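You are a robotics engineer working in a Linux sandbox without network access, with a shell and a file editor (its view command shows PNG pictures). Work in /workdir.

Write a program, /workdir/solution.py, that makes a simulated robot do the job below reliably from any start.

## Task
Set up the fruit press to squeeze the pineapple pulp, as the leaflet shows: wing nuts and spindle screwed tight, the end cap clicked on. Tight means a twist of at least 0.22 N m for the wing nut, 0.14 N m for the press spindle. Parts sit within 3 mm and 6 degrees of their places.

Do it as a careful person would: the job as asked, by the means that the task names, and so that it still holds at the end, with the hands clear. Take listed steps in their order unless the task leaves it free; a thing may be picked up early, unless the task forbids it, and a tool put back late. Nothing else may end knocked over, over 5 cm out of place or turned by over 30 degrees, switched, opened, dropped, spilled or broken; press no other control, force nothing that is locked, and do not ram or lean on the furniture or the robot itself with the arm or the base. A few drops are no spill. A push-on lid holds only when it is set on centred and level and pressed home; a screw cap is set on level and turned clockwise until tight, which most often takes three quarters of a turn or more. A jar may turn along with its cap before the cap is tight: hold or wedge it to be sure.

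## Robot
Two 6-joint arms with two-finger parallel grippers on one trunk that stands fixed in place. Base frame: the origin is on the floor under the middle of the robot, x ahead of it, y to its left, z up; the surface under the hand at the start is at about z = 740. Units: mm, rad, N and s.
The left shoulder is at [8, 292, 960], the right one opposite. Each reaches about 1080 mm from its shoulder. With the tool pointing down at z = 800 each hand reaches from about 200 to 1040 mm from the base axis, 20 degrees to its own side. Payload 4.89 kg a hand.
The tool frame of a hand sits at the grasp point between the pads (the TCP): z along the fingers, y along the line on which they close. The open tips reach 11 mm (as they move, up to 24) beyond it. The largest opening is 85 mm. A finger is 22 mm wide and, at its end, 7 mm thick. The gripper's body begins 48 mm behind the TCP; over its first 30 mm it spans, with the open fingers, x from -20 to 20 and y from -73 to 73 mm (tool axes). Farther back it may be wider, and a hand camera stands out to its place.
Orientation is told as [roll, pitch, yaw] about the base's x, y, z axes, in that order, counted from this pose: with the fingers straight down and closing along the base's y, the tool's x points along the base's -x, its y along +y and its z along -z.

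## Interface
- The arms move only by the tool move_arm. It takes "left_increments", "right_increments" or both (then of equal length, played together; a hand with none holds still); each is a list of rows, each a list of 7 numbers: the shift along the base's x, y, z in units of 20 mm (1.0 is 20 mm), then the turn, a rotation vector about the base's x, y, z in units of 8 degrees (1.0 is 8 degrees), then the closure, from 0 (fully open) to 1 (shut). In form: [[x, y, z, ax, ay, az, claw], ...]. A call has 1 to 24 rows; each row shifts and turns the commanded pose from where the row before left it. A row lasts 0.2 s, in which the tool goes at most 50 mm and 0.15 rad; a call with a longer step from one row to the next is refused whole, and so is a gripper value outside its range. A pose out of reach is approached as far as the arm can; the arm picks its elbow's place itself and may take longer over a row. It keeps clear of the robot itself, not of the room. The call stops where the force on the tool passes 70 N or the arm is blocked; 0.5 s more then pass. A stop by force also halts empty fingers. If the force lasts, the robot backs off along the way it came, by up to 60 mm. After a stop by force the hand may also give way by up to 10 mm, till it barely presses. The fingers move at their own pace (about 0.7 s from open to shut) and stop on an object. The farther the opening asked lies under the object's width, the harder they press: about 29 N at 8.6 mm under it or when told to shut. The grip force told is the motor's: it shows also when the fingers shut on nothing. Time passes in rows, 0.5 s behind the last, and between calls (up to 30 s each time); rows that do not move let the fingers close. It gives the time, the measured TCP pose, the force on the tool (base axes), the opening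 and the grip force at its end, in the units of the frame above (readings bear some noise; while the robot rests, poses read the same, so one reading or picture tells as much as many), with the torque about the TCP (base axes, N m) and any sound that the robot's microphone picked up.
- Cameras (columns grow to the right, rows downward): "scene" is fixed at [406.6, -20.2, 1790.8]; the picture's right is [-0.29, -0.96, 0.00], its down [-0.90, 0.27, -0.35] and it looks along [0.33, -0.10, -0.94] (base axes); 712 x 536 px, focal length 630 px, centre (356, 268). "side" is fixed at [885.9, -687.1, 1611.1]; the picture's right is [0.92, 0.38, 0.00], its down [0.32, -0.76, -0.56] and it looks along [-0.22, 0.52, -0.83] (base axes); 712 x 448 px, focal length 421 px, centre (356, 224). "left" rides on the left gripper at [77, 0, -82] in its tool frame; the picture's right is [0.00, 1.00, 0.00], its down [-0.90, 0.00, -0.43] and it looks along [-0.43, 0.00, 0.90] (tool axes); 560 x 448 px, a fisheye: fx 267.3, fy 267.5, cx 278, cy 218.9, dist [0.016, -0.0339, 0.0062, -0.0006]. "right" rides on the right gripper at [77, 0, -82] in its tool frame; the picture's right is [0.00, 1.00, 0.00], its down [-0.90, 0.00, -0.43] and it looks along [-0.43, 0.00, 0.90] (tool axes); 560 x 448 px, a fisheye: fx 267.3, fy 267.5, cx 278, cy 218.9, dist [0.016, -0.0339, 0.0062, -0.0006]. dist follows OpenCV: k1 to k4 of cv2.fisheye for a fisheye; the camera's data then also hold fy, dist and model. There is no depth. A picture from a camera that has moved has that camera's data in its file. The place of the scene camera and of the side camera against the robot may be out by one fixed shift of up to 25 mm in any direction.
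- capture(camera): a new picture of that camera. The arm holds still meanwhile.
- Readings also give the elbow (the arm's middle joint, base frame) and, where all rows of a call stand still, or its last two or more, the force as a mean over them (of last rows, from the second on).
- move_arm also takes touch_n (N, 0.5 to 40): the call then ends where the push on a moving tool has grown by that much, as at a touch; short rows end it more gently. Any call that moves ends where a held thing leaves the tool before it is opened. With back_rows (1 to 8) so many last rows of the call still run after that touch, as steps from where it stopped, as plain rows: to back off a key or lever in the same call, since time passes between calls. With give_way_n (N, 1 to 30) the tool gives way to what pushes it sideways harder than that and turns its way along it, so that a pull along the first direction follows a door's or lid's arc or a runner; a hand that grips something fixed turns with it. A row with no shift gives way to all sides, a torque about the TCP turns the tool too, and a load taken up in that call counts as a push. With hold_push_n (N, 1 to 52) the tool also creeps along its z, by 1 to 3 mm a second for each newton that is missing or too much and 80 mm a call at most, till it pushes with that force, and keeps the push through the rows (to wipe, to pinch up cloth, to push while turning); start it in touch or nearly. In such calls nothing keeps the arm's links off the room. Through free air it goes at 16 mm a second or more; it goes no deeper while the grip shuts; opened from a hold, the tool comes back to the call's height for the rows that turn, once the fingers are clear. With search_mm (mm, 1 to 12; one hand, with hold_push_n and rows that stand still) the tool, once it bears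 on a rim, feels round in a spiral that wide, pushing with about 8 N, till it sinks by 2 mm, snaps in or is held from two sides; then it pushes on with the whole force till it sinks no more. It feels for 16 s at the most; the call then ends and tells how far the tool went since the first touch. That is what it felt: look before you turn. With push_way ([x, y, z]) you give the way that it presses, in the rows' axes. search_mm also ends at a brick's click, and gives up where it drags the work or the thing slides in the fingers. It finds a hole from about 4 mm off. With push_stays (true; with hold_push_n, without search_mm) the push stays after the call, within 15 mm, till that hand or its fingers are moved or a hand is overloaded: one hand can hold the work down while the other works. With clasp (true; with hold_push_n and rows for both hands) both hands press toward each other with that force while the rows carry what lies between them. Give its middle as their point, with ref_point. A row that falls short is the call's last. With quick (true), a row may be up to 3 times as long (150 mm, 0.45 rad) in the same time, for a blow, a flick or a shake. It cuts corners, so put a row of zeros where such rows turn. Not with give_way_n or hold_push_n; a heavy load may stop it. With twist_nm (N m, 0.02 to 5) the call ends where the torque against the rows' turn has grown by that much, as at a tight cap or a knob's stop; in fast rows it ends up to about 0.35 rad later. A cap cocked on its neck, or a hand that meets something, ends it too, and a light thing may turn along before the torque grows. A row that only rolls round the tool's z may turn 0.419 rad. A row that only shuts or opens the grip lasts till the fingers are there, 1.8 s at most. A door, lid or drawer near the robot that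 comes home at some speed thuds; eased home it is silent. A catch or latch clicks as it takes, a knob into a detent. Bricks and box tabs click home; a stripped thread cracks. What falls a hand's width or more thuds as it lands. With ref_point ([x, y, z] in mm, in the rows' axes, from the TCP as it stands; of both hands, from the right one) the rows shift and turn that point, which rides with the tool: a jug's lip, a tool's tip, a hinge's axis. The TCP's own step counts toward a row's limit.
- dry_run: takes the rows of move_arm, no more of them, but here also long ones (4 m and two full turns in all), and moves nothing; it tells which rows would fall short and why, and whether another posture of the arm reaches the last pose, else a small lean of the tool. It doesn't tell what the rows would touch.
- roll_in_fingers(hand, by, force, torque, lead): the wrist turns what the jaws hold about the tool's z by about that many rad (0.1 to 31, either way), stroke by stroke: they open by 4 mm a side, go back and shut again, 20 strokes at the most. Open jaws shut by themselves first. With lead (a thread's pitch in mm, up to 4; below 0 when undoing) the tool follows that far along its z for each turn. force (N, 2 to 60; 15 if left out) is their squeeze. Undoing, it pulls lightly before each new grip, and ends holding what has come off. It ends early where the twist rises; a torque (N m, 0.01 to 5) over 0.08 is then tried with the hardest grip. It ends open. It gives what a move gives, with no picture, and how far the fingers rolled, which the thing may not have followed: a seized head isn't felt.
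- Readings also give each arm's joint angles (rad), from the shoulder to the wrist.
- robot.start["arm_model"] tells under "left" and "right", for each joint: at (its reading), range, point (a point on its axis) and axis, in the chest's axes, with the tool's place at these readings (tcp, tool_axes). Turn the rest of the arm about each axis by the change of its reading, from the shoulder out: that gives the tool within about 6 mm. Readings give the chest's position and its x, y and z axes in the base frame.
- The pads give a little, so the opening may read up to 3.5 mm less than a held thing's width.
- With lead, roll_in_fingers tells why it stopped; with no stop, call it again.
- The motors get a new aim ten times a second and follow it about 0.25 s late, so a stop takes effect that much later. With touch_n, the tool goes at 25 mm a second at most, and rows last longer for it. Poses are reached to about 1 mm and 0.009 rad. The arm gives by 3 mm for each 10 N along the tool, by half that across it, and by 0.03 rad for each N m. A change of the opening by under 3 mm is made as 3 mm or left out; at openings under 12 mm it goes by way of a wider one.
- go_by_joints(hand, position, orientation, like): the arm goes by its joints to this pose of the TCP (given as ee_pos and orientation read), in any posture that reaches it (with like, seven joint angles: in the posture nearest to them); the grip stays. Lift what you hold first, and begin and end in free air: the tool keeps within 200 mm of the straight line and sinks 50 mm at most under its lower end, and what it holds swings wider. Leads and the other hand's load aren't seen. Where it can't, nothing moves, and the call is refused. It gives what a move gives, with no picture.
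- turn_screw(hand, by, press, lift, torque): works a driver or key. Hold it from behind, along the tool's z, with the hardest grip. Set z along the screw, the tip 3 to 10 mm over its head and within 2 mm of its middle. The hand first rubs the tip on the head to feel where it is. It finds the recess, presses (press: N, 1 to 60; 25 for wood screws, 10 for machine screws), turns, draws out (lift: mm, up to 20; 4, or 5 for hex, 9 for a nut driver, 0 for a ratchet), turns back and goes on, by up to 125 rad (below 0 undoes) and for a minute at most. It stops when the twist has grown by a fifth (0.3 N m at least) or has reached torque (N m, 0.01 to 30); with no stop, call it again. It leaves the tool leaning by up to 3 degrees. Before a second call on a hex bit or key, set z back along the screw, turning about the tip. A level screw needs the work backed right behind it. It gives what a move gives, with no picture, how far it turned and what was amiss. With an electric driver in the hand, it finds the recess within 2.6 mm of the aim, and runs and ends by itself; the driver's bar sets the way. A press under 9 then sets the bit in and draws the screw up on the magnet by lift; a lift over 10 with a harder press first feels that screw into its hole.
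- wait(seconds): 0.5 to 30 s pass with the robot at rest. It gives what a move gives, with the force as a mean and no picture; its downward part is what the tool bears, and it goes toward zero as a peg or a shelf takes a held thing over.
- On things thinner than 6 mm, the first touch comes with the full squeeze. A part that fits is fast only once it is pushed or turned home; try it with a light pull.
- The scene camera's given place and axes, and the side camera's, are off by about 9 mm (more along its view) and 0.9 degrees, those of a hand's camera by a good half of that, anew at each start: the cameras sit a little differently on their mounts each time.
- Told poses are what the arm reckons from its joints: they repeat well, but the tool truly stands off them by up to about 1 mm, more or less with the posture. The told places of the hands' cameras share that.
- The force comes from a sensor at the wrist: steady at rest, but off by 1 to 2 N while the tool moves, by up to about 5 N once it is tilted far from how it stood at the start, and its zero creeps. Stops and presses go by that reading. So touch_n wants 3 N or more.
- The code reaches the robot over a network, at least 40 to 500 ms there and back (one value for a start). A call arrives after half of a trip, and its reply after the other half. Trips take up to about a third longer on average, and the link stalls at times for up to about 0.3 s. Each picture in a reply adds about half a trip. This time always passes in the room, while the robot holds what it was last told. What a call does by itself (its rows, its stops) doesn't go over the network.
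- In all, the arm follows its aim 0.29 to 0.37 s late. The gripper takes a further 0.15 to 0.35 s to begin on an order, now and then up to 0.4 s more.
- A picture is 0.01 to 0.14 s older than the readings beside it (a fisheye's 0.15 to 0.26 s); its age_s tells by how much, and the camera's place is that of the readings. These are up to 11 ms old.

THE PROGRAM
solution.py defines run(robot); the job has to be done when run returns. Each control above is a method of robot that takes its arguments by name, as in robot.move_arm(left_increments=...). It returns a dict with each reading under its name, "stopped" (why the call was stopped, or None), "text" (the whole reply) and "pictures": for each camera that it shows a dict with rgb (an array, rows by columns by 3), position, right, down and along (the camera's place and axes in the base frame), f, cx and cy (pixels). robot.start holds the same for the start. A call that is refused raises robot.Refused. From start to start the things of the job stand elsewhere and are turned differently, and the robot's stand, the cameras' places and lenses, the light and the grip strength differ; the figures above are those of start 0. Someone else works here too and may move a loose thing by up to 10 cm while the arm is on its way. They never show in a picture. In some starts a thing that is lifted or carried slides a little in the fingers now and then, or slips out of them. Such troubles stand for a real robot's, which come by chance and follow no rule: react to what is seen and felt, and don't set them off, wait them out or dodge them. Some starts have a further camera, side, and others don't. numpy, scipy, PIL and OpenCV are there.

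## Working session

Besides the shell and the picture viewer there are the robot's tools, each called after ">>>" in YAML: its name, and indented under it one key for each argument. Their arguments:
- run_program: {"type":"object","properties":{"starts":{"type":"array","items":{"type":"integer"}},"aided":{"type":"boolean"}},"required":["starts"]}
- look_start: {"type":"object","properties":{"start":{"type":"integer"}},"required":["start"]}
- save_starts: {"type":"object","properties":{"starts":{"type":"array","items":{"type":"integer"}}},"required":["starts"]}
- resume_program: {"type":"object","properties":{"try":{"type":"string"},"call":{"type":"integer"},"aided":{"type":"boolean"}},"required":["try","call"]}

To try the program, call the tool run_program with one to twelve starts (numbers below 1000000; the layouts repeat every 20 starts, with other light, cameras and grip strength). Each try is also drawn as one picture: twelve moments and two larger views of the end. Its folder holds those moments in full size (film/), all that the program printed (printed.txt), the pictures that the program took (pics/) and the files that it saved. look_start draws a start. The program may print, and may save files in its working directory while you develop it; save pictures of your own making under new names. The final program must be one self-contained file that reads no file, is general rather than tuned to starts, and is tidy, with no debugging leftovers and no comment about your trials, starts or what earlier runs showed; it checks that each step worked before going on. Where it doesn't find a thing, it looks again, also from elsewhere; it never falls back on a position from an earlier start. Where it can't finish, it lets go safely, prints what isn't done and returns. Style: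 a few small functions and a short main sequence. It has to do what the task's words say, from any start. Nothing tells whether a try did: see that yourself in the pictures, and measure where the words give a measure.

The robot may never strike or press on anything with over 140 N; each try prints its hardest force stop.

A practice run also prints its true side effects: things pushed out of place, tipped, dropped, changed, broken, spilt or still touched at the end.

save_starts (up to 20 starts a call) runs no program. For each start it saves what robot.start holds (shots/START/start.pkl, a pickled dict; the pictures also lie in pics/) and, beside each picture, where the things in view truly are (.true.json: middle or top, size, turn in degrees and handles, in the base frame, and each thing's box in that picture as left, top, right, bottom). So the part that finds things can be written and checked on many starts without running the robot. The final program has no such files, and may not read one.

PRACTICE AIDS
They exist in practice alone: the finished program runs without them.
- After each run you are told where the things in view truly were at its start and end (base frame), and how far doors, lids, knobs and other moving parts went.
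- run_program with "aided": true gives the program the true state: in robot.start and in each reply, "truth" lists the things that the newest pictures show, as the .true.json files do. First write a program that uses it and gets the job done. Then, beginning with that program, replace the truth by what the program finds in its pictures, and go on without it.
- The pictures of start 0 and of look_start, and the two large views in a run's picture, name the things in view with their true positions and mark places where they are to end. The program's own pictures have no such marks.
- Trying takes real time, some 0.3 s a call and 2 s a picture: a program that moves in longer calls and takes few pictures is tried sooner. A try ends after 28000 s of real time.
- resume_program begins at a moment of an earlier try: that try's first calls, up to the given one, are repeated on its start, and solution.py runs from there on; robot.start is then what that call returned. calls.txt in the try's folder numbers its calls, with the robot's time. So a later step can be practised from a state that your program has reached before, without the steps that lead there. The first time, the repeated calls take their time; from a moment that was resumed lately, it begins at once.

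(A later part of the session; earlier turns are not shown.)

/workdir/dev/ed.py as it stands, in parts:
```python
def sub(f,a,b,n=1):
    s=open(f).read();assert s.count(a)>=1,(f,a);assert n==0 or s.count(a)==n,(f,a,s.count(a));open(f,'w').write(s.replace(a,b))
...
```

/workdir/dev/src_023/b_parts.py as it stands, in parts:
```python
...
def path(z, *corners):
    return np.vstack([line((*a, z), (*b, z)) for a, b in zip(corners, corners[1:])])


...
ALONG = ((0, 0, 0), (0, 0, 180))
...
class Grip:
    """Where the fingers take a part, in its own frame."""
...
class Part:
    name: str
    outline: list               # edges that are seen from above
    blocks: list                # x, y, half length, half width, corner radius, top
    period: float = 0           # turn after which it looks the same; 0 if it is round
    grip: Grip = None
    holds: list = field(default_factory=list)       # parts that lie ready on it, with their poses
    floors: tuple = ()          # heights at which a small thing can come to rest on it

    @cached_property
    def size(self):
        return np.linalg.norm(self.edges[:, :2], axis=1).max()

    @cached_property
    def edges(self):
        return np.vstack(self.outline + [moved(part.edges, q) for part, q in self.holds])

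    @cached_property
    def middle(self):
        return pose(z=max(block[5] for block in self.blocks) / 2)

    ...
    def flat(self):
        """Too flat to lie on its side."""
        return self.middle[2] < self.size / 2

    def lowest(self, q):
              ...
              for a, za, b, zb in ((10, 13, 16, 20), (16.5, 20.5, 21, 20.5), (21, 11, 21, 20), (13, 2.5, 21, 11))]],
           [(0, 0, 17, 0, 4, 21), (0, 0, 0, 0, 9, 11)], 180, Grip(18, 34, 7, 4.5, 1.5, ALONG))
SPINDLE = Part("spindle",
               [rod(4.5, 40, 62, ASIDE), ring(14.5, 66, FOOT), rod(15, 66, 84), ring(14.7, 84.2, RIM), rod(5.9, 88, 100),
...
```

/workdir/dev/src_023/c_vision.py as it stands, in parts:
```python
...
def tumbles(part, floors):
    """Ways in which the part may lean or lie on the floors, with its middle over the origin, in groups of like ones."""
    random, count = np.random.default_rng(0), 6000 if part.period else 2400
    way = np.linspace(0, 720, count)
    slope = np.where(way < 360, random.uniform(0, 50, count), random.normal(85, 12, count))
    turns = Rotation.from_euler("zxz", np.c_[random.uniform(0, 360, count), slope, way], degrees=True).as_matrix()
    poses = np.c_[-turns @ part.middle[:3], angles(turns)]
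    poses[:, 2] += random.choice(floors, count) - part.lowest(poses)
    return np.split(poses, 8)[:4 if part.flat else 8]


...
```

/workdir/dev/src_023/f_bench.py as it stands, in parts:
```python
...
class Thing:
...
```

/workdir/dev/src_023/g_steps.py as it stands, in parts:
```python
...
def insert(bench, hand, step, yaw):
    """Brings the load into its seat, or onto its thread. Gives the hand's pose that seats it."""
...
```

>>> run_program:
  starts: [100,101,102,103,104,105,106,107,108,109,110,111]

```text
start 100: the program ran to its end; ended at 1210 s after 499 calls; force stops 0; side effects: none; picture: runs/023_start100/film.png
truly, at the start (base frame, mm): press frame middle [684.0, -99.0, 858.0], turned -84.0 degrees; juice glass middle [500.0, -140.0, 765.0], turned -139.0 degrees; juice pan middle [939.0, 59.0, 753.0], turned 106.0 degrees; perforated sleeve middle [922.0, 236.0, 775.0], turned -169.0 degrees; pineapple pulp bundle middle [653.0, 175.0, 763.0], turned -93.0 degrees; wooden piston middle [670.0, 306.0, 763.0], turned 176.0 degrees; crossbar middle [656.0, -380.0, 752.0], turned -99.0 degrees; thick washer middle [533.0, -286.0, 758.0], turned -84.0 degrees; thick washer middle [538.0, -336.0, 758.0], turned -84.0 degrees; hand wheel middle [805.0, -484.0, 748.0], turned 174.0 degrees; wing nut middle [543.0, -390.0, 758.0], turned 6.0 degrees; wing nut middle [548.0, -440.0, 758.0], turned 6.0 degrees; press spindle middle [775.0, -323.0, 801.0], turned -113.0 degrees; end cap middle [553.0, -487.0, 757.0], turned -84.0 degrees; parts board middle [543.0, -385.0, 748.0], turned -84.0 degrees; spindle block middle [775.0, -323.0, 762.0], turned -113.0 degrees
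truly, at the end (base frame, mm): press frame middle [684.0, -99.0, 858.0], turned -84.0 degrees; juice glass middle [613.0, -106.0, 771.0], turned -148.0 degrees; juice pan middle [701.0, -97.0, 823.0], turned -85.0 degrees; perforated sleeve middle [716.0, -96.0, 849.0], turned 167.0 degrees; pineapple pulp bundle middle [718.0, -96.0, 832.0], turned -103.0 degrees; wooden piston middle [716.0, -97.0, 873.0], turned 149.0 degrees; crossbar middle [717.0, -95.0, 952.0], turned 96.0 degrees; thick washer middle [708.0, -5.0, 960.0], turned -50.0 degrees; thick washer middle [726.0, -185.0, 960.0], turned -68.0 degrees; hand wheel middle [718.0, -95.0, 990.0], turned -149.0 degrees; wing nut middle [708.0, -6.0, 973.0], turned 98.0 degrees; wing nut middle [726.0, -185.0, 973.0], turned 88.0 degrees; press spindle middle [717.0, -95.0, 954.0], turned -38.0 degrees; end cap middle [717.0, -95.0, 1009.0], turned -39.0 degrees; parts board middle [543.0, -385.0, 748.0], turned -84.0 degrees; cracker tray middle [615.0, 665.0, 761.0], turned -90.0 degrees
The glass is in place.
The pan is in place.
The pulp is in place.
The sleeve is in place.
Setback: the fingers missed the piston.
The piston is in place.
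The crossbar is in place.
The washer is in place.
The washer is in place.
The wing nut is in place.
The wing nut is in place.
The spindle is in place.
The wheel is in place.
The cap is in place.

start 101: the program ran to its end; ended at 1099 s after 496 calls; force stops 0; side effects: none; picture: runs/023_start101/film.png
truly, at the start (base frame, mm): press frame middle [661.0, 0.0, 858.0], turned -89.0 degrees; juice glass middle [505.0, 167.0, 765.0], turned 93.0 degrees; juice pan middle [812.0, 241.0, 753.0], turned -64.0 degrees; perforated sleeve middle [755.0, 413.0, 775.0], turned -10.0 degrees; pineapple pulp bundle middle [531.0, 283.0, 763.0], turned -96.0 degrees; wooden piston middle [594.0, 404.0, 763.0], turned -96.0 degrees; crossbar middle [486.0, -367.0, 752.0], turned 85.0 degrees; thick washer middle [563.0, -221.0, 758.0], turned -85.0 degrees; thick washer middle [568.0, -270.0, 758.0], turned -85.0 degrees; hand wheel middle [729.0, -401.0, 748.0], turned -121.0 degrees; wing nut middle [573.0, -325.0, 758.0], turned 5.0 degrees; wing nut middle [578.0, -375.0, 758.0], turned 5.0 degrees; press spindle middle [719.0, -194.0, 801.0], turned -115.0 degrees; end cap middle [582.0, -422.0, 757.0], turned -85.0 degrees; parts board middle [573.0, -320.0, 748.0], turned -85.0 degrees; small saucer middle [531.0, 283.0, 748.0], turned -96.0 degrees
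truly, at the end (base frame, mm): press frame middle [661.0, 0.0, 858.0], turned -89.0 degrees; juice glass middle [590.0, -1.0, 771.0], turned 108.0 degrees; juice pan middle [678.0, 0.0, 823.0], turned -89.0 degrees; perforated sleeve middle [694.0, 0.0, 849.0], turned -53.0 degrees; pineapple pulp bundle middle [694.0, 1.0, 832.0], turned -125.0 degrees; wooden piston middle [694.0, 0.0, 873.0], turned -140.0 degrees; crossbar middle [694.0, 0.0, 952.0], turned -89.0 degrees; thick washer middle [692.0, 91.0, 960.0], turned -75.0 degrees; thick washer middle [695.0, -90.0, 960.0], turned -74.0 degrees; hand wheel middle [694.0, 0.0, 990.0], turned -90.0 degrees; wing nut middle [692.0, 90.0, 973.0], turned 104.0 degrees; wing nut middle [695.0, -90.0, 973.0], turned 51.0 degrees; press spindle middle [694.0, 0.0, 954.0], turned -51.0 degrees; end cap middle [694.0, 0.0, 1009.0], turned -59.0 degrees; white bearing middle [530.0, -685.0, 758.0], turned -90.0 degrees; parts board middle [573.0, -320.0, 748.0], turned -85.0 degrees
The glass is in place.
Setback: the fingers missed the pan.
The pan is in place.
The pulp is in place.
The sleeve is in place.
The piston is in place.
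The crossbar is in place.
The washer is in place.
The washer is in place.
The wing nut is in place.
The wing nut is in place.
The spindle is in place.
The wheel is in place.
The cap is in place.

start 102: the program ran to its end; ended at 1160 s after 496 calls; force stops 0; side effects: none; picture: runs/023_start102/film.png
truly, at the start (base frame, mm): press frame middle [671.0, -164.0, 858.0], turned -95.0 degrees; juice glass middle [469.0, -66.0, 765.0], turned -124.0 degrees; juice pan middle [715.0, 81.0, 753.0], turned 167.0 degrees; perforated sleeve middle [895.0, 186.0, 775.0], turned -5.0 degrees; pineapple pulp bundle middle [510.0, 156.0, 763.0], turned -94.0 degrees; wooden piston middle [717.0, 233.0, 763.0], turned -169.0 degrees; crossbar middle [617.0, -427.0, 752.0], turned -95.0 degrees; thick washer middle [533.0, -336.0, 758.0], turned -96.0 degrees; thick washer middle [528.0, -386.0, 758.0], turned -96.0 degrees; hand wheel middle [785.0, -495.0, 748.0], turned -105.0 degrees; wing nut middle [521.0, -441.0, 758.0], turned -6.0 degrees; wing nut middle [516.0, -490.0, 758.0], turned -6.0 degrees; press spindle middle [734.0, -340.0, 801.0], turned -79.0 degrees; end cap middle [511.0, -537.0, 757.0], turned -96.0 degrees; small saucer middle [510.0, 156.0, 748.0], turned -94.0 degrees; parts board middle [522.0, -436.0, 748.0], turned -96.0 degrees
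truly, at the end (base frame, mm): press frame middle [671.0, -164.0, 858.0], turned -95.0 degrees; juice glass middle [600.0, -157.0, 771.0], turned -159.0 degrees; juice pan middle [687.0, -165.0, 823.0], turned -96.0 degrees; perforated sleeve middle [704.0, -167.0, 849.0], turned -41.0 degrees; pineapple pulp bundle middle [703.0, -167.0, 832.0], turned -115.0 degrees; wooden piston middle [703.0, -167.0, 873.0], turned 156.0 degrees; crossbar middle [703.0, -166.0, 952.0], turned 85.0 degrees; thick washer middle [712.0, -78.0, 960.0], turned -85.0 degrees; thick washer middle [695.0, -257.0, 960.0], turned -79.0 degrees; hand wheel middle [703.0, -166.0, 990.0], turned -80.0 degrees; wing nut middle [712.0, -78.0, 973.0], turned 96.0 degrees; wing nut middle [695.0, -257.0, 973.0], turned 76.0 degrees; press spindle middle [703.0, -166.0, 954.0], turned -170.0 degrees; end cap middle [703.0, -166.0, 1009.0], turned -51.0 degrees; parts board middle [522.0, -436.0, 748.0], turned -96.0 degrees; cracker tray middle [565.0, 615.0, 761.0], turned -90.0 degrees
The glass is in place.
The pan is in place.
The pulp is in place.
The sleeve is in place.
The piston is in place.
Setback: the crossbar is not where it was.
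The crossbar is in place.
The washer is in place.
The washer is in place.
The wing nut is in place.
The wing nut is in place.
The spindle is in place.
The wheel is in place.
The cap is in place.

start 103: the program ran to its end; ended at 1132 s after 483 calls; force stops 0; side effects: none; picture: runs/023_start103/film.png
truly, at the start (base frame, mm): press frame middle [647.0, -149.0, 858.0], turned 102.0 degrees; juice glass middle [469.0, -266.0, 765.0], turned 69.0 degrees; juice pan middle [701.0, 83.0, 753.0], turned -103.0 degrees; perforated sleeve middle [756.0, 239.0, 775.0], turned -55.0 degrees; pineapple pulp bundle middle [491.0, 98.0, 763.0], turned -91.0 degrees; wooden piston middle [637.0, 248.0, 763.0], turned -78.0 degrees; crossbar middle [618.0, -441.0, 752.0], turned -94.0 degrees; thick washer middle [505.0, -355.0, 758.0], turned -88.0 degrees; thick washer middle [506.0, -405.0, 758.0], turned -88.0 degrees; hand wheel middle [730.0, -533.0, 748.0], turned 130.0 degrees; wing nut middle [508.0, -460.0, 758.0], turned 2.0 degrees; wing nut middle [509.0, -510.0, 758.0], turned 2.0 degrees; press spindle middle [717.0, -364.0, 801.0], turned -76.0 degrees; end cap middle [511.0, -557.0, 757.0], turned -88.0 degrees; parts board middle [508.0, -455.0, 748.0], turned -88.0 degrees; small saucer middle [491.0, 98.0, 748.0], turned -91.0 degrees
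truly, at the end (base frame, mm): press frame middle [646.0, -149.0, 858.0], turned 102.0 degrees; juice glass middle [716.0, -134.0, 771.0], turned 84.0 degrees; juice pan middle [629.0, -152.0, 823.0], turned 102.0 degrees; perforated sleeve middle [614.0, -156.0, 849.0], turned -89.0 degrees; wooden piston middle [614.0, -156.0, 873.0], turned -111.0 degrees; crossbar middle [614.0, -154.0, 952.0], turned 102.0 degrees; thick washer middle [632.0, -243.0, 960.0], turned -67.0 degrees; thick washer middle [596.0, -67.0, 960.0], turned -62.0 degrees; hand wheel middle [614.0, -154.0, 990.0], turned 157.0 degrees; wing nut middle [632.0, -244.0, 973.0], turned 1.0 degrees; wing nut middle [596.0, -67.0, 973.0], turned 77.0 degrees; press spindle middle [614.0, -154.0, 954.0], turned -163.0 degrees; end cap middle [614.0, -154.0, 1009.0], turned -53.0 degrees; parts board middle [508.0, -455.0, 748.0], turned -88.0 degrees; cracker tray middle [565.0, 615.0, 761.0], turned -90.0 degrees; spindle block middle [717.0, -364.0, 762.0], turned -76.0 degrees
The glass is in place.
The pan is in place.
The pulp is in place.
The sleeve is in place.
The piston is in place.
The crossbar is in place.
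The washer is in place.
The washer is in place.
The wing nut is in place.
The wing nut is in place.
The spindle is in place.
The wheel is in place.
The cap is in place.

start 104: the program ran to its end; ended at 979 s after 477 calls; force stops 0; side effects: none; picture: runs/023_start104/film.png
truly, at the start (base frame, mm): press frame middle [544.0, -31.0, 858.0], turned -177.0 degrees; juice glass middle [656.0, 154.0, 765.0], turned 103.0 degrees; juice pan middle [806.0, 188.0, 753.0], turned -113.0 degrees; perforated sleeve middle [766.0, 348.0, 775.0], turned 98.0 degrees; pineapple pulp bundle middle [542.0, 180.0, 763.0], turned -100.0 degrees; wooden piston middle [597.0, 375.0, 763.0], turned 29.0 degrees; crossbar middle [612.0, -331.0, 752.0], turned -89.0 degrees; thick washer middle [526.0, -284.0, 758.0], turned -93.0 degrees; thick washer middle [523.0, -334.0, 758.0], turned -93.0 degrees; hand wheel middle [710.0, -456.0, 748.0], turned 176.0 degrees; wing nut middle [520.0, -389.0, 758.0], turned -3.0 degrees; wing nut middle [518.0, -439.0, 758.0], turned -3.0 degrees; press spindle middle [723.0, -125.0, 801.0], turned -103.0 degrees; end cap middle [515.0, -486.0, 757.0], turned -93.0 degrees; parts board middle [521.0, -384.0, 748.0], turned -93.0 degrees; leaflet middle [928.0, -298.0, 873.0], turned -78.0 degrees
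truly, at the end (base frame, mm): press frame middle [544.0, -31.0, 858.0], turned -177.0 degrees; juice glass middle [541.0, 41.0, 771.0], turned 34.0 degrees; juice pan middle [546.0, -47.0, 823.0], turned -177.0 degrees; perforated sleeve middle [547.0, -62.0, 849.0], turned 72.0 degrees; pineapple pulp bundle middle [547.0, -63.0, 832.0], turned -110.0 degrees; wooden piston middle [547.0, -61.0, 873.0], turned -12.0 degrees; crossbar middle [547.0, -63.0, 952.0], turned 3.0 degrees; thick washer middle [636.0, -59.0, 960.0], turned -74.0 degrees; thick washer middle [456.0, -67.0, 960.0], turned -57.0 degrees; hand wheel middle [546.0, -63.0, 990.0], turned -142.0 degrees; wing nut middle [636.0, -59.0, 973.0], turned 48.0 degrees; wing nut middle [456.0, -68.0, 973.0], turned 105.0 degrees; press spindle middle [547.0, -63.0, 954.0], turned -57.0 degrees; end cap middle [547.0, -63.0, 1009.0], turned -56.0 degrees; parts board middle [521.0, -384.0, 748.0], turned -93.0 degrees; white bearing middle [480.0, -735.0, 758.0], turned -90.0 degrees
The glass is in place.
The pan is in place.
The pulp is in place.
The sleeve is in place.
The piston is in place.
The crossbar is in place.
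The washer is in place.
The washer is in place.
The wing nut is in place.
The wing nut is in place.
The spindle is in place.
The wheel is in place.
The cap is in place.

start 105: the program ran to its end; ended at 909 s after 470 calls; force stops 0; side effects: none; picture: runs/023_start105/film.png
truly, at the start (base frame, mm): press frame middle [721.0, -99.0, 858.0], turned -94.0 degrees; juice glass middle [680.0, 103.0, 765.0], turned 58.0 degrees; juice pan middle [823.0, 129.0, 753.0], turned -94.0 degrees; perforated sleeve middle [779.0, 277.0, 775.0], turned 111.0 degrees; pineapple pulp bundle middle [622.0, 217.0, 763.0], turned -84.0 degrees; wooden piston middle [568.0, 83.0, 763.0], turned 62.0 degrees; crossbar middle [709.0, -362.0, 752.0], turned -75.0 degrees; thick washer middle [576.0, -293.0, 758.0], turned -93.0 degrees; thick washer middle [574.0, -343.0, 758.0], turned -93.0 degrees; hand wheel middle [839.0, -429.0, 748.0], turned 97.0 degrees; wing nut middle [572.0, -398.0, 758.0], turned -3.0 degrees; wing nut middle [570.0, -448.0, 758.0], turned -3.0 degrees; press spindle middle [841.0, -285.0, 801.0], turned -71.0 degrees; end cap middle [567.0, -495.0, 757.0], turned -93.0 degrees; small saucer middle [622.0, 217.0, 748.0], turned -84.0 degrees; parts board middle [572.0, -393.0, 748.0], turned -93.0 degrees
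truly, at the end (base frame, mm): press frame middle [721.0, -99.0, 858.0], turned -94.0 degrees; juice glass middle [650.0, -94.0, 771.0], turned 69.0 degrees; juice pan middle [738.0, -100.0, 823.0], turned -94.0 degrees; perforated sleeve middle [754.0, -102.0, 849.0], turned 76.0 degrees; pineapple pulp bundle middle [755.0, -102.0, 832.0], turned -118.0 degrees; wooden piston middle [754.0, -102.0, 873.0], turned 43.0 degrees; crossbar middle [754.0, -102.0, 952.0], turned 86.0 degrees; thick washer middle [760.0, -12.0, 960.0], turned -80.0 degrees; thick washer middle [747.0, -192.0, 960.0], turned -79.0 degrees; hand wheel middle [754.0, -101.0, 990.0], turned 124.0 degrees; wing nut middle [760.0, -12.0, 973.0], turned 102.0 degrees; wing nut middle [748.0, -191.0, 973.0], turned 83.0 degrees; press spindle middle [754.0, -102.0, 954.0], turned -19.0 degrees; end cap middle [754.0, -102.0, 1009.0], turned -63.0 degrees; parts board middle [572.0, -393.0, 748.0], turned -93.0 degrees; cracker tray middle [665.0, 665.0, 761.0], turned -90.0 degrees
The glass is in place.
The pan is in place.
The pulp is in place.
The sleeve is in place.
The piston is in place.
The crossbar is in place.
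The washer is in place.
The washer is in place.
The wing nut is in place.
The wing nut is in place.
The spindle is in place.
The wheel is in place.
The cap is in place.

start 106: the program ran to its end; ended at 1015 s after 496 calls; force stops 0; side effects: none; picture: runs/023_start106/film.png
truly, at the start (base frame, mm): press frame middle [733.0, -118.0, 858.0], turned -82.0 degrees; juice glass middle [529.0, 62.0, 765.0], turned 62.0 degrees; juice pan middle [733.0, 121.0, 753.0], turned 86.0 degrees; perforated sleeve middle [678.0, 280.0, 775.0], turned -85.0 degrees; pineapple pulp bundle middle [562.0, 205.0, 763.0], turned -89.0 degrees; wooden piston middle [545.0, 325.0, 763.0], turned -90.0 degrees; crossbar middle [731.0, -383.0, 752.0], turned 175.0 degrees; thick washer middle [556.0, -260.0, 758.0], turned -100.0 degrees; thick washer middle [547.0, -310.0, 758.0], turned -100.0 degrees; hand wheel middle [700.0, -545.0, 748.0], turned 159.0 degrees; wing nut middle [538.0, -364.0, 758.0], turned -10.0 degrees; wing nut middle [529.0, -413.0, 758.0], turned -10.0 degrees; press spindle middle [675.0, -304.0, 801.0], turned -103.0 degrees; end cap middle [521.0, -459.0, 757.0], turned -100.0 degrees; spindle block middle [675.0, -304.0, 762.0], turned -103.0 degrees; parts board middle [539.0, -359.0, 748.0], turned -100.0 degrees
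truly, at the end (base frame, mm): press frame middle [732.0, -118.0, 858.0], turned -82.0 degrees; juice glass middle [661.0, -128.0, 771.0], turned 100.0 degrees; juice pan middle [749.0, -116.0, 823.0], turned -82.0 degrees; perforated sleeve middle [765.0, -114.0, 849.0], turned -107.0 degrees; pineapple pulp bundle middle [764.0, -113.0, 832.0], turned -96.0 degrees; wooden piston middle [765.0, -114.0, 873.0], turned -110.0 degrees; crossbar middle [766.0, -113.0, 952.0], turned -82.0 degrees; thick washer middle [752.0, -25.0, 960.0], turned -83.0 degrees; thick washer middle [778.0, -203.0, 960.0], turned -99.0 degrees; hand wheel middle [765.0, -114.0, 990.0], turned -162.0 degrees; wing nut middle [752.0, -24.0, 973.0], turned 91.0 degrees; wing nut middle [778.0, -203.0, 973.0], turned 87.0 degrees; press spindle middle [766.0, -113.0, 954.0], turned 159.0 degrees; end cap middle [766.0, -113.0, 1009.0], turned -67.0 degrees; parts board middle [539.0, -359.0, 748.0], turned -100.0 degrees; cracker tray middle [615.0, 665.0, 761.0], turned -90.0 degrees
The glass is in place.
The pan is in place.
The pulp is in place.
The sleeve is in place.
Setback: the piston is not where it was.
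The piston is in place.
The crossbar is in place.
The washer is in place.
The washer is in place.
The wing nut is in place.
The wing nut is in place.
The spindle is in place.
The wheel is in place.
The cap is in place.

start 107: the program ran to its end; ended at 1219 s after 401 calls; force stops 0; side effects: none; picture: runs/023_start107/film.png
truly, at the start (base frame, mm): press frame middle [586.0, -54.0, 858.0], turned -87.0 degrees; juice glass middle [400.0, -114.0, 765.0], turned -15.0 degrees; juice pan middle [624.0, 189.0, 753.0], turned 0.0 degrees; perforated sleeve middle [771.0, 170.0, 775.0], turned 24.0 degrees; pineapple pulp bundle middle [481.0, 245.0, 763.0], turned -97.0 degrees; wooden piston middle [440.0, 373.0, 763.0], turned 127.0 degrees; crossbar middle [556.0, -356.0, 752.0], turned -78.0 degrees; thick washer middle [421.0, -220.0, 758.0], turned -81.0 degrees; thick washer middle [428.0, -269.0, 758.0], turned -81.0 degrees; hand wheel middle [681.0, -402.0, 748.0], turned 3.0 degrees; wing nut middle [436.0, -324.0, 758.0], turned 9.0 degrees; wing nut middle [444.0, -373.0, 758.0], turned 9.0 degrees; press spindle middle [651.0, -287.0, 801.0], turned -113.0 degrees; end cap middle [451.0, -420.0, 757.0], turned -81.0 degrees; spindle block middle [651.0, -287.0, 762.0], turned -113.0 degrees; parts board middle [436.0, -319.0, 748.0], turned -81.0 degrees
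truly, at the end (base frame, mm): press frame middle [586.0, -54.0, 858.0], turned -87.0 degrees; juice glass middle [515.0, -57.0, 771.0], turned -42.0 degrees; juice pan middle [604.0, -53.0, 823.0], turned -87.0 degrees; perforated sleeve middle [620.0, -53.0, 849.0], turned 12.0 degrees; pineapple pulp bundle middle [619.0, -52.0, 832.0], turned -125.0 degrees; wooden piston middle [620.0, -53.0, 873.0], turned 108.0 degrees; crossbar middle [619.0, -51.0, 952.0], turned 93.0 degrees; thick washer middle [614.0, 37.0, 960.0], turned -84.0 degrees; thick washer middle [624.0, -142.0, 960.0], turned -70.0 degrees; hand wheel middle [681.0, -402.0, 748.0], turned 3.0 degrees; wing nut middle [425.0, -299.0, 756.0], turned 36.0 degrees; wing nut middle [444.0, -373.0, 758.0], turned 9.0 degrees; press spindle middle [651.0, -287.0, 801.0], turned -113.0 degrees; end cap middle [451.0, -420.0, 757.0], turned -81.0 degrees; parts board middle [436.0, -319.0, 748.0], turned -81.0 degrees; white bearing middle [430.0, -735.0, 758.0], turned -90.0 degrees
The glass is in place.
The pan is in place.
The pulp is in place.
The sleeve is in place.
Setback: the piston has slipped out of the fingers.
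The piston is in place.
The crossbar is in place.
The washer is in place.
The washer is in place.
Setback: the wing nut has slipped out of the fingers.
Stopped: the wing nut is not to be seen. Not done: wing nut, wing nut, spindle, wheel, cap.

start 108: the program ran to its end; ended at 1054 s after 483 calls; force stops 0; side effects: none; picture: runs/023_start108/film.png
truly, at the start (base frame, mm): press frame middle [723.0, 69.0, 858.0], turned 93.0 degrees; juice glass middle [546.0, 446.0, 765.0], turned -176.0 degrees; juice pan middle [760.0, 276.0, 753.0], turned -93.0 degrees; perforated sleeve middle [837.0, 428.0, 775.0], turned 133.0 degrees; pineapple pulp bundle middle [582.0, 299.0, 763.0], turned -77.0 degrees; wooden piston middle [699.0, 424.0, 763.0], turned 3.0 degrees; crossbar middle [713.0, -174.0, 752.0], turned -78.0 degrees; thick washer middle [610.0, -102.0, 758.0], turned -103.0 degrees; thick washer middle [599.0, -151.0, 758.0], turned -103.0 degrees; hand wheel middle [757.0, -394.0, 748.0], turned -125.0 degrees; wing nut middle [587.0, -205.0, 758.0], turned -13.0 degrees; wing nut middle [576.0, -254.0, 758.0], turned -13.0 degrees; press spindle middle [840.0, -185.0, 801.0], turned -81.0 degrees; end cap middle [566.0, -299.0, 757.0], turned -103.0 degrees; small saucer middle [582.0, 299.0, 748.0], turned -77.0 degrees; parts board middle [588.0, -200.0, 748.0], turned -103.0 degrees
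truly, at the end (base frame, mm): press frame middle [722.0, 69.0, 858.0], turned 93.0 degrees; juice glass middle [793.0, 73.0, 771.0], turned 178.0 degrees; juice pan middle [704.0, 67.0, 823.0], turned 93.0 degrees; perforated sleeve middle [688.0, 65.0, 849.0], turned 91.0 degrees; pineapple pulp bundle middle [689.0, 67.0, 832.0], turned -93.0 degrees; wooden piston middle [689.0, 65.0, 873.0], turned -39.0 degrees; crossbar middle [689.0, 68.0, 952.0], turned 93.0 degrees; thick washer middle [693.0, -23.0, 960.0], turned -80.0 degrees; thick washer middle [685.0, 158.0, 960.0], turned -69.0 degrees; hand wheel middle [689.0, 68.0, 990.0], turned -79.0 degrees; wing nut middle [693.0, -22.0, 973.0], turned 87.0 degrees; wing nut middle [685.0, 157.0, 973.0], turned 93.0 degrees; press spindle middle [689.0, 68.0, 954.0], turned 179.0 degrees; end cap middle [689.0, 68.0, 1009.0], turned -72.0 degrees; white bearing middle [580.0, -635.0, 758.0], turned -90.0 degrees; small saucer middle [582.0, 299.0, 748.0], turned -77.0 degrees
The glass is in place.
The pan is in place.
The pulp is in place.
The sleeve is in place.
The piston is in place.
The crossbar is in place.
The washer is in place.
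The washer is in place.
The wing nut is in place.
The wing nut is in place.
The spindle is in place.
The wheel is in place.
The cap is in place.

start 109: the program ran to its end; ended at 1277 s after 620 calls; force stops 0; side effects: none; picture: runs/023_start109/film.png
truly, at the start (base frame, mm): press frame middle [812.0, -89.0, 858.0], turned -107.0 degrees; juice glass middle [589.0, 104.0, 765.0], turned 60.0 degrees; juice pan middle [893.0, 158.0, 753.0], turned -87.0 degrees; perforated sleeve middle [878.0, 291.0, 775.0], turned 84.0 degrees; pineapple pulp bundle middle [631.0, 214.0, 763.0], turned -92.0 degrees; wooden piston middle [732.0, 333.0, 763.0], turned -109.0 degrees; crossbar middle [778.0, -362.0, 752.0], turned -77.0 degrees; thick washer middle [638.0, -295.0, 758.0], turned -96.0 degrees; thick washer middle [633.0, -345.0, 758.0], turned -96.0 degrees; hand wheel middle [903.0, -532.0, 748.0], turned 53.0 degrees; wing nut middle [627.0, -400.0, 758.0], turned -6.0 degrees; wing nut middle [622.0, -449.0, 758.0], turned -6.0 degrees; press spindle middle [890.0, -284.0, 801.0], turned -96.0 degrees; end cap middle [617.0, -496.0, 757.0], turned -96.0 degrees; small saucer middle [631.0, 214.0, 748.0], turned -92.0 degrees; parts board middle [628.0, -395.0, 748.0], turned -96.0 degrees
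truly, at the end (base frame, mm): press frame middle [810.0, -88.0, 858.0], turned -107.0 degrees; juice glass middle [742.0, -66.0, 771.0], turned 58.0 degrees; juice pan middle [826.0, -93.0, 823.0], turned -107.0 degrees; perforated sleeve middle [842.0, -98.0, 849.0], turned 22.0 degrees; pineapple pulp bundle middle [842.0, -97.0, 832.0], turned -123.0 degrees; wooden piston middle [842.0, -98.0, 873.0], turned -126.0 degrees; crossbar middle [842.0, -97.0, 952.0], turned 73.0 degrees; thick washer middle [867.0, -12.0, 960.0], turned -55.0 degrees; thick washer middle [816.0, -183.0, 960.0], turned -78.0 degrees; hand wheel middle [841.0, -97.0, 990.0], turned 82.0 degrees; wing nut middle [868.0, -12.0, 973.0], turned 43.0 degrees; wing nut middle [816.0, -184.0, 973.0], turned -20.0 degrees; press spindle middle [842.0, -97.0, 954.0], turned -23.0 degrees; end cap middle [842.0, -97.0, 1009.0], turned -61.0 degrees; parts board middle [628.0, -395.0, 748.0], turned -96.0 degrees
The glass is in place.
The pan is in place.
The pulp is in place.
The sleeve is in place.
The piston is in place.
The crossbar is in place.
The washer is in place.
The washer is in place.
The wing nut is in place.
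The wing nut is in place.
The spindle is in place.
The wheel is in place.
The cap is in place.

start 110: the program ran to its end; ended at 884 s after 471 calls; force stops 0; side effects: none; picture: runs/023_start110/film.png
truly, at the start (base frame, mm): press frame middle [514.0, 4.0, 858.0], turned -174.0 degrees; juice glass middle [624.0, 233.0, 765.0], turned 102.0 degrees; juice pan middle [784.0, 160.0, 753.0], turned -157.0 degrees; perforated sleeve middle [669.0, 339.0, 775.0], turned -126.0 degrees; pineapple pulp bundle middle [442.0, 301.0, 763.0], turned -107.0 degrees; wooden piston middle [467.0, 424.0, 763.0], turned -96.0 degrees; crossbar middle [541.0, -346.0, 752.0], turned -97.0 degrees; thick washer middle [408.0, -163.0, 758.0], turned -85.0 degrees; thick washer middle [413.0, -213.0, 758.0], turned -85.0 degrees; hand wheel middle [694.0, -274.0, 748.0], turned 125.0 degrees; wing nut middle [417.0, -268.0, 758.0], turned 5.0 degrees; wing nut middle [421.0, -317.0, 758.0], turned 5.0 degrees; press spindle middle [711.0, -127.0, 801.0], turned -95.0 degrees; end cap middle [425.0, -364.0, 757.0], turned -85.0 degrees; small saucer middle [442.0, 301.0, 748.0], turned -107.0 degrees; spindle block middle [711.0, -127.0, 762.0], turned -95.0 degrees
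truly, at the end (base frame, mm): press frame middle [514.0, 4.0, 858.0], turned -174.0 degrees; juice glass middle [505.0, 73.0, 771.0], turned 18.0 degrees; juice pan middle [516.0, -13.0, 823.0], turned -174.0 degrees; perforated sleeve middle [517.0, -29.0, 849.0], turned -164.0 degrees; pineapple pulp bundle middle [518.0, -29.0, 832.0], turned -146.0 degrees; wooden piston middle [516.0, -29.0, 873.0], turned -151.0 degrees; crossbar middle [519.0, -29.0, 952.0], turned -174.0 degrees; thick washer middle [607.0, -20.0, 960.0], turned -70.0 degrees; thick washer middle [429.0, -39.0, 960.0], turned -70.0 degrees; hand wheel middle [519.0, -29.0, 990.0], turned 146.0 degrees; wing nut middle [607.0, -19.0, 973.0], turned 92.0 degrees; wing nut middle [428.0, -39.0, 973.0], turned 88.0 degrees; press spindle middle [519.0, -29.0, 954.0], turned -38.0 degrees; end cap middle [519.0, -29.0, 1009.0], turned -53.0 degrees; small saucer middle [442.0, 301.0, 748.0], turned -107.0 degrees; white bearing middle [430.0, -685.0, 758.0], turned -90.0 degrees
The glass is in place.
The pan is in place.
The pulp is in place.
The sleeve is in place.
The piston is in place.
The crossbar is in place.
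The washer is in place.
The washer is in place.
The wing nut is in place.
The wing nut is in place.
The spindle is in place.
The wheel is in place.
The cap is in place.

start 111: the program ran to its end; ended at 884 s after 466 calls; force stops 0; side effects: none; picture: runs/023_start111/film.png
truly, at the start (base frame, mm): press frame middle [666.0, 36.0, 858.0], turned 88.0 degrees; juice glass middle [486.0, -21.0, 765.0], turned -12.0 degrees; juice pan middle [867.0, 233.0, 753.0], turned -4.0 degrees; perforated sleeve middle [824.0, 419.0, 775.0], turned -52.0 degrees; pineapple pulp bundle middle [542.0, 278.0, 763.0], turned -121.0 degrees; wooden piston middle [517.0, 417.0, 763.0], turned -96.0 degrees; crossbar middle [685.0, -235.0, 752.0], turned -98.0 degrees; thick washer middle [502.0, -108.0, 758.0], turned -91.0 degrees; thick washer middle [501.0, -158.0, 758.0], turned -91.0 degrees; hand wheel middle [814.0, -301.0, 748.0], turned 1.0 degrees; wing nut middle [499.0, -213.0, 758.0], turned -1.0 degrees; wing nut middle [498.0, -263.0, 758.0], turned -1.0 degrees; press spindle middle [804.0, -166.0, 801.0], turned -106.0 degrees; end cap middle [497.0, -310.0, 757.0], turned -91.0 degrees; small saucer middle [542.0, 278.0, 748.0], turned -121.0 degrees; parts board middle [500.0, -208.0, 748.0], turned -91.0 degrees
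truly, at the end (base frame, mm): press frame middle [665.0, 35.0, 858.0], turned 88.0 degrees; juice glass middle [737.0, 34.0, 771.0], turned -45.0 degrees; juice pan middle [648.0, 36.0, 823.0], turned 88.0 degrees; perforated sleeve middle [633.0, 37.0, 849.0], turned -100.0 degrees; pineapple pulp bundle middle [633.0, 37.0, 832.0], turned -137.0 degrees; wooden piston middle [633.0, 37.0, 873.0], turned -128.0 degrees; crossbar middle [633.0, 37.0, 952.0], turned -92.0 degrees; thick washer middle [630.0, -54.0, 960.0], turned -79.0 degrees; thick washer middle [635.0, 126.0, 960.0], turned -64.0 degrees; hand wheel middle [633.0, 37.0, 990.0], turned 29.0 degrees; wing nut middle [629.0, -53.0, 973.0], turned 98.0 degrees; wing nut middle [635.0, 127.0, 973.0], turned 103.0 degrees; press spindle middle [633.0, 37.0, 954.0], turned 169.0 degrees; end cap middle [633.0, 37.0, 1009.0], turned -62.0 degrees; white bearing middle [530.0, -635.0, 758.0], turned -90.0 degrees; white bearing middle [580.0, -635.0, 758.0], turned -90.0 degrees
The glass is in place.
The pan is in place.
The pulp is in place.
The sleeve is in place.
The piston is in place.
The crossbar is in place.
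The washer is in place.
The washer is in place.
The wing nut is in place.
The wing nut is in place.
The spindle is in place.
The wheel is in place.
The cap is in place.
```

```bash
cd /workdir
rm -rf dev/src_023; cp -r src dev/src_023; ls runs/023_start104 runs/023_start104/film | head -30; ls runs/023_start104/pics | tail -5; cat dev/acc.py | head -30
```

```text
runs/023_start104:
calls.txt
film
film.png
pics
printed.txt
solution.py

runs/023_start104/film:
00_0s.png
01_30s.png
02_101s.png
03_131s.png
04_170s.png
05_248s.png
06_307s.png
07_421s.png
08_522s.png
09_643s.png
10_883s.png
11_979s.png
511_right.png
523_right.json
523_right.png
525_right.json
525_right.png
import sys
sys.path.insert(0,'/workdir/dev')
from data import *
np.set_printoptions(precision=1,suppress=True,linewidth=200)
# true offsets of the fitted parts from their seats (frame axes), from the last truth of each
for r in sorted(glob.glob(f'/workdir/runs/{sys.argv[1]}_start*')):
    T={}
    for f in sorted(glob.glob(r+'/[eh]_*.pkl'),key=lambda f:f[-7:]):
        d=pickle.load(open(f,'rb'));L=from_truth(d['truth']);fr=[q for p,q in L if p is FRAME]
        for p,q in L:
            if fr and p in(GLASS,PAN,PULP,SLEEVE,PISTON,BAR,SPINDLE): T[p.name]=compose(inverse(fr[0]),q)-pose(y=-104*(p is GLASS))
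    print(r[-7:],' '.join(f'{k[:3]}{T[k][:2]}' for k in('glass','pan','pulp','sleeve','piston','crossbar','spindle') if k in T and abs(T[k][:2]).max()<20))
```

View /workdir/runs/023_start107/film.png

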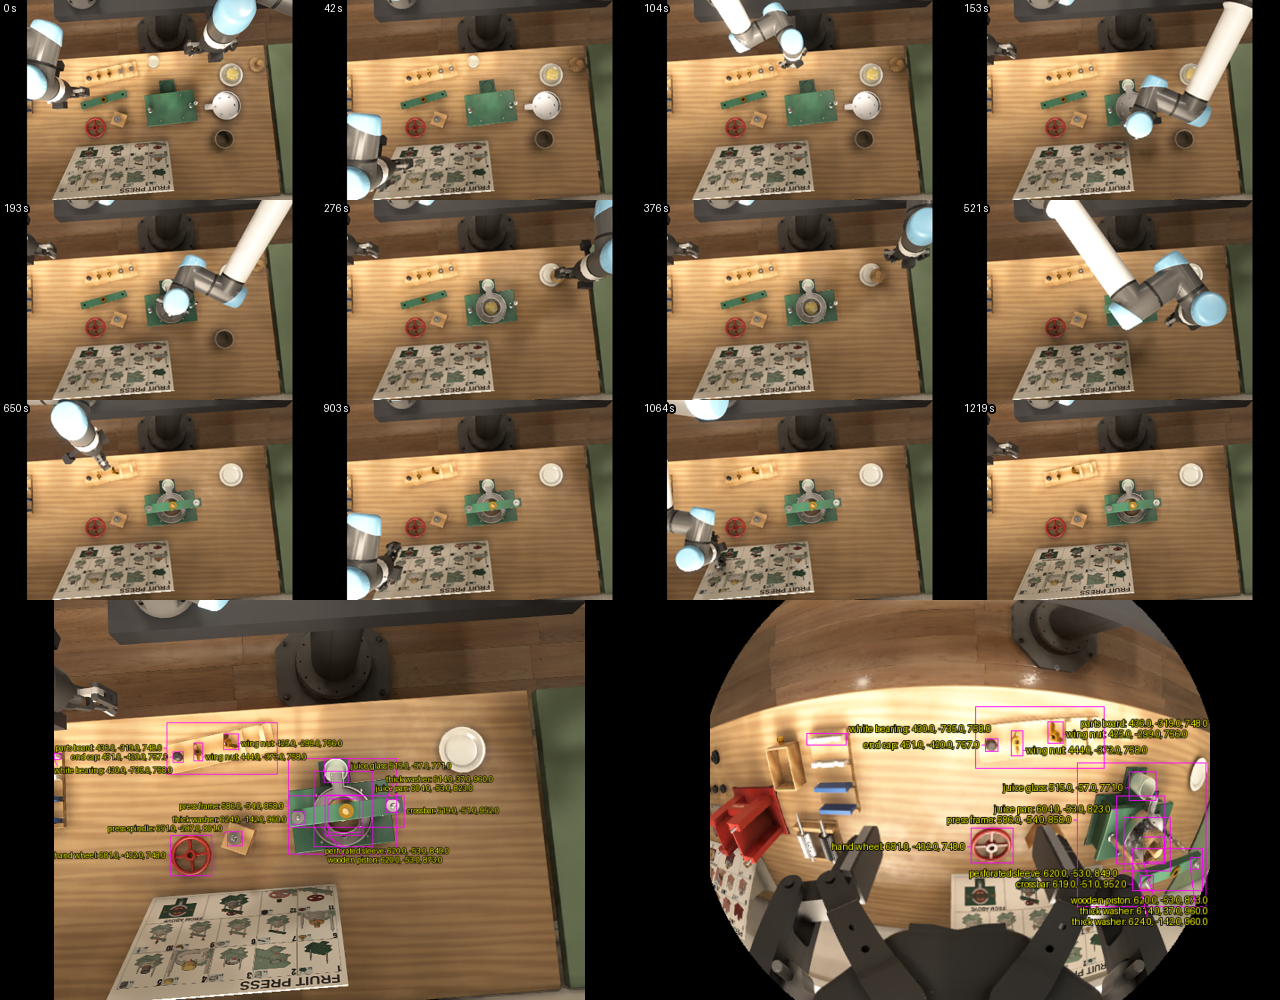

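```bash
cd /workdir
cat dev/ed.py; python3 - <<'E'
import sys;sys.path.insert(0,'dev')
from ed import *
sub(B,"""        return self.middle[2] < self.size / 2
""","""        return self.middle[2] < 0.45 * self.size
""")
sub(B,"""    floors: tuple = ()          # heights at which a small thing can come to rest on it
""","""    floors: tuple = ()          # heights at which a small thing can come to rest on it
    fallen: float = 85          # about how far it leans when it has fallen over
""")
sub(B,"""180, Grip(18, 34, 7, 4.5, 1.5, ALONG))
""","""180, Grip(18, 34, 7, 4.5, 1.5, ALONG), fallen=120)
""")
sub(C,"""    slope = np.where(way < 360, random.uniform(0, 50, count), random.normal(85, 12, count))
    turns = Rotation.from_euler("zxz", np.c_[random.uniform(0, 360, count), slope, way], degrees=True).as_matrix()
""","""    slope = np.where(way < 360, random.uniform(0, 50, count), random.normal(part.fallen, 12, count))
    spin = np.where(way < 360, random.uniform(0, 360, count), 0)
    turns = Rotation.from_euler("zxz", np.c_[spin, slope, way], degrees=True).as_matrix()
""")
E
grep -n -E 'capture|stopped|left the' runs/023_start107/calls.txt | sed -n '60,80p' | cut -c1-150; cat runs/023_start107/pics/$(ls runs/023_start107/pics | grep json | tail -1) | tr -d ' \n' | cut -c1-600; ls runs/023_start107/pics | grep png | tail -52 | tr '\n' ' '
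```

```text
def sub(f,a,b,n=1):
    s=open(f).read();assert s.count(a)>=1,(f,a);assert n==0 or s.count(a)==n,(f,a,s.count(a));open(f,'w').write(s.replace(a,b))
def cut(f,a,b,new):
    s=open(f).read();i=s.index(a);j=s.index(b,i) if b else len(s);open(f,'w').write(s[:i]+new+s[j:])
A,B,C,D,E,F,G=[f'/workdir/src/{n}.py' for n in('a_head','b_parts','c_vision','d_hand','e_plan','f_bench','g_steps')]
185:185 462.7 s capture
187:187 466.5 s capture
192:192 476.9 s capture
194:194 479.8 s capture
196:196 485.7 s capture
200:200 491.6 s capture
203:203 498.4 s capture
205:205 501.2 s capture
207:207 504.9 s capture
213:213 518.7 s capture
215:215 521.3 s capture
217:217 527.3 s capture
221:221 533.0 s capture
224:224 539.3 s capture
226:226 542.2 s capture
228:228 546.0 s capture
233:233 554.9 s capture
235:235 557.5 s capture
237:237 563.3 s capture
241:241 568.9 s capture
248:248 585.4 s capture
{"position":[819.5,-230.2,915.8],"right":[-0.7768,-0.6298,0.0011],"down":[-0.5693,0.7028,0.4266],"along":[-0.2694,0.3308,-0.9044],"f":267.3,"cx":278.0,"cy":218.9,"fy":267.5,"dist":[0.016,-0.0339,0.0062,-0.0006],"model":"fisheye","age_s":0.2}
228_right.png 230_right.png 234_right.png 238_right.png 240_right.png 242_right.png 248_right.png 251_right.png 253_right.png 257_right.png 260_right.png 262_right.png 264_right.png 270_right.png 272_right.png 274_right.png 278_right.png 286_right.png 288_right.png 290_right.png 296_right.png 301_right.png 307_right.png 313_right.png 318_right.png 324_right.png 329_right.png 335_right.png 340_right.png 346_right.png 351_right.png 357_right.png 360_left.png 362_left.png 364_left.png 366_left.png 369_right.png 371_right.png 374_right.png 376_right.png 383_right.png 388_right.png 394_right.png 401_right.png 406_right.png 413_right.png 419_right.png 424_right.png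 430_right.png 436_right.png 441_right.png 447_right.png 
```

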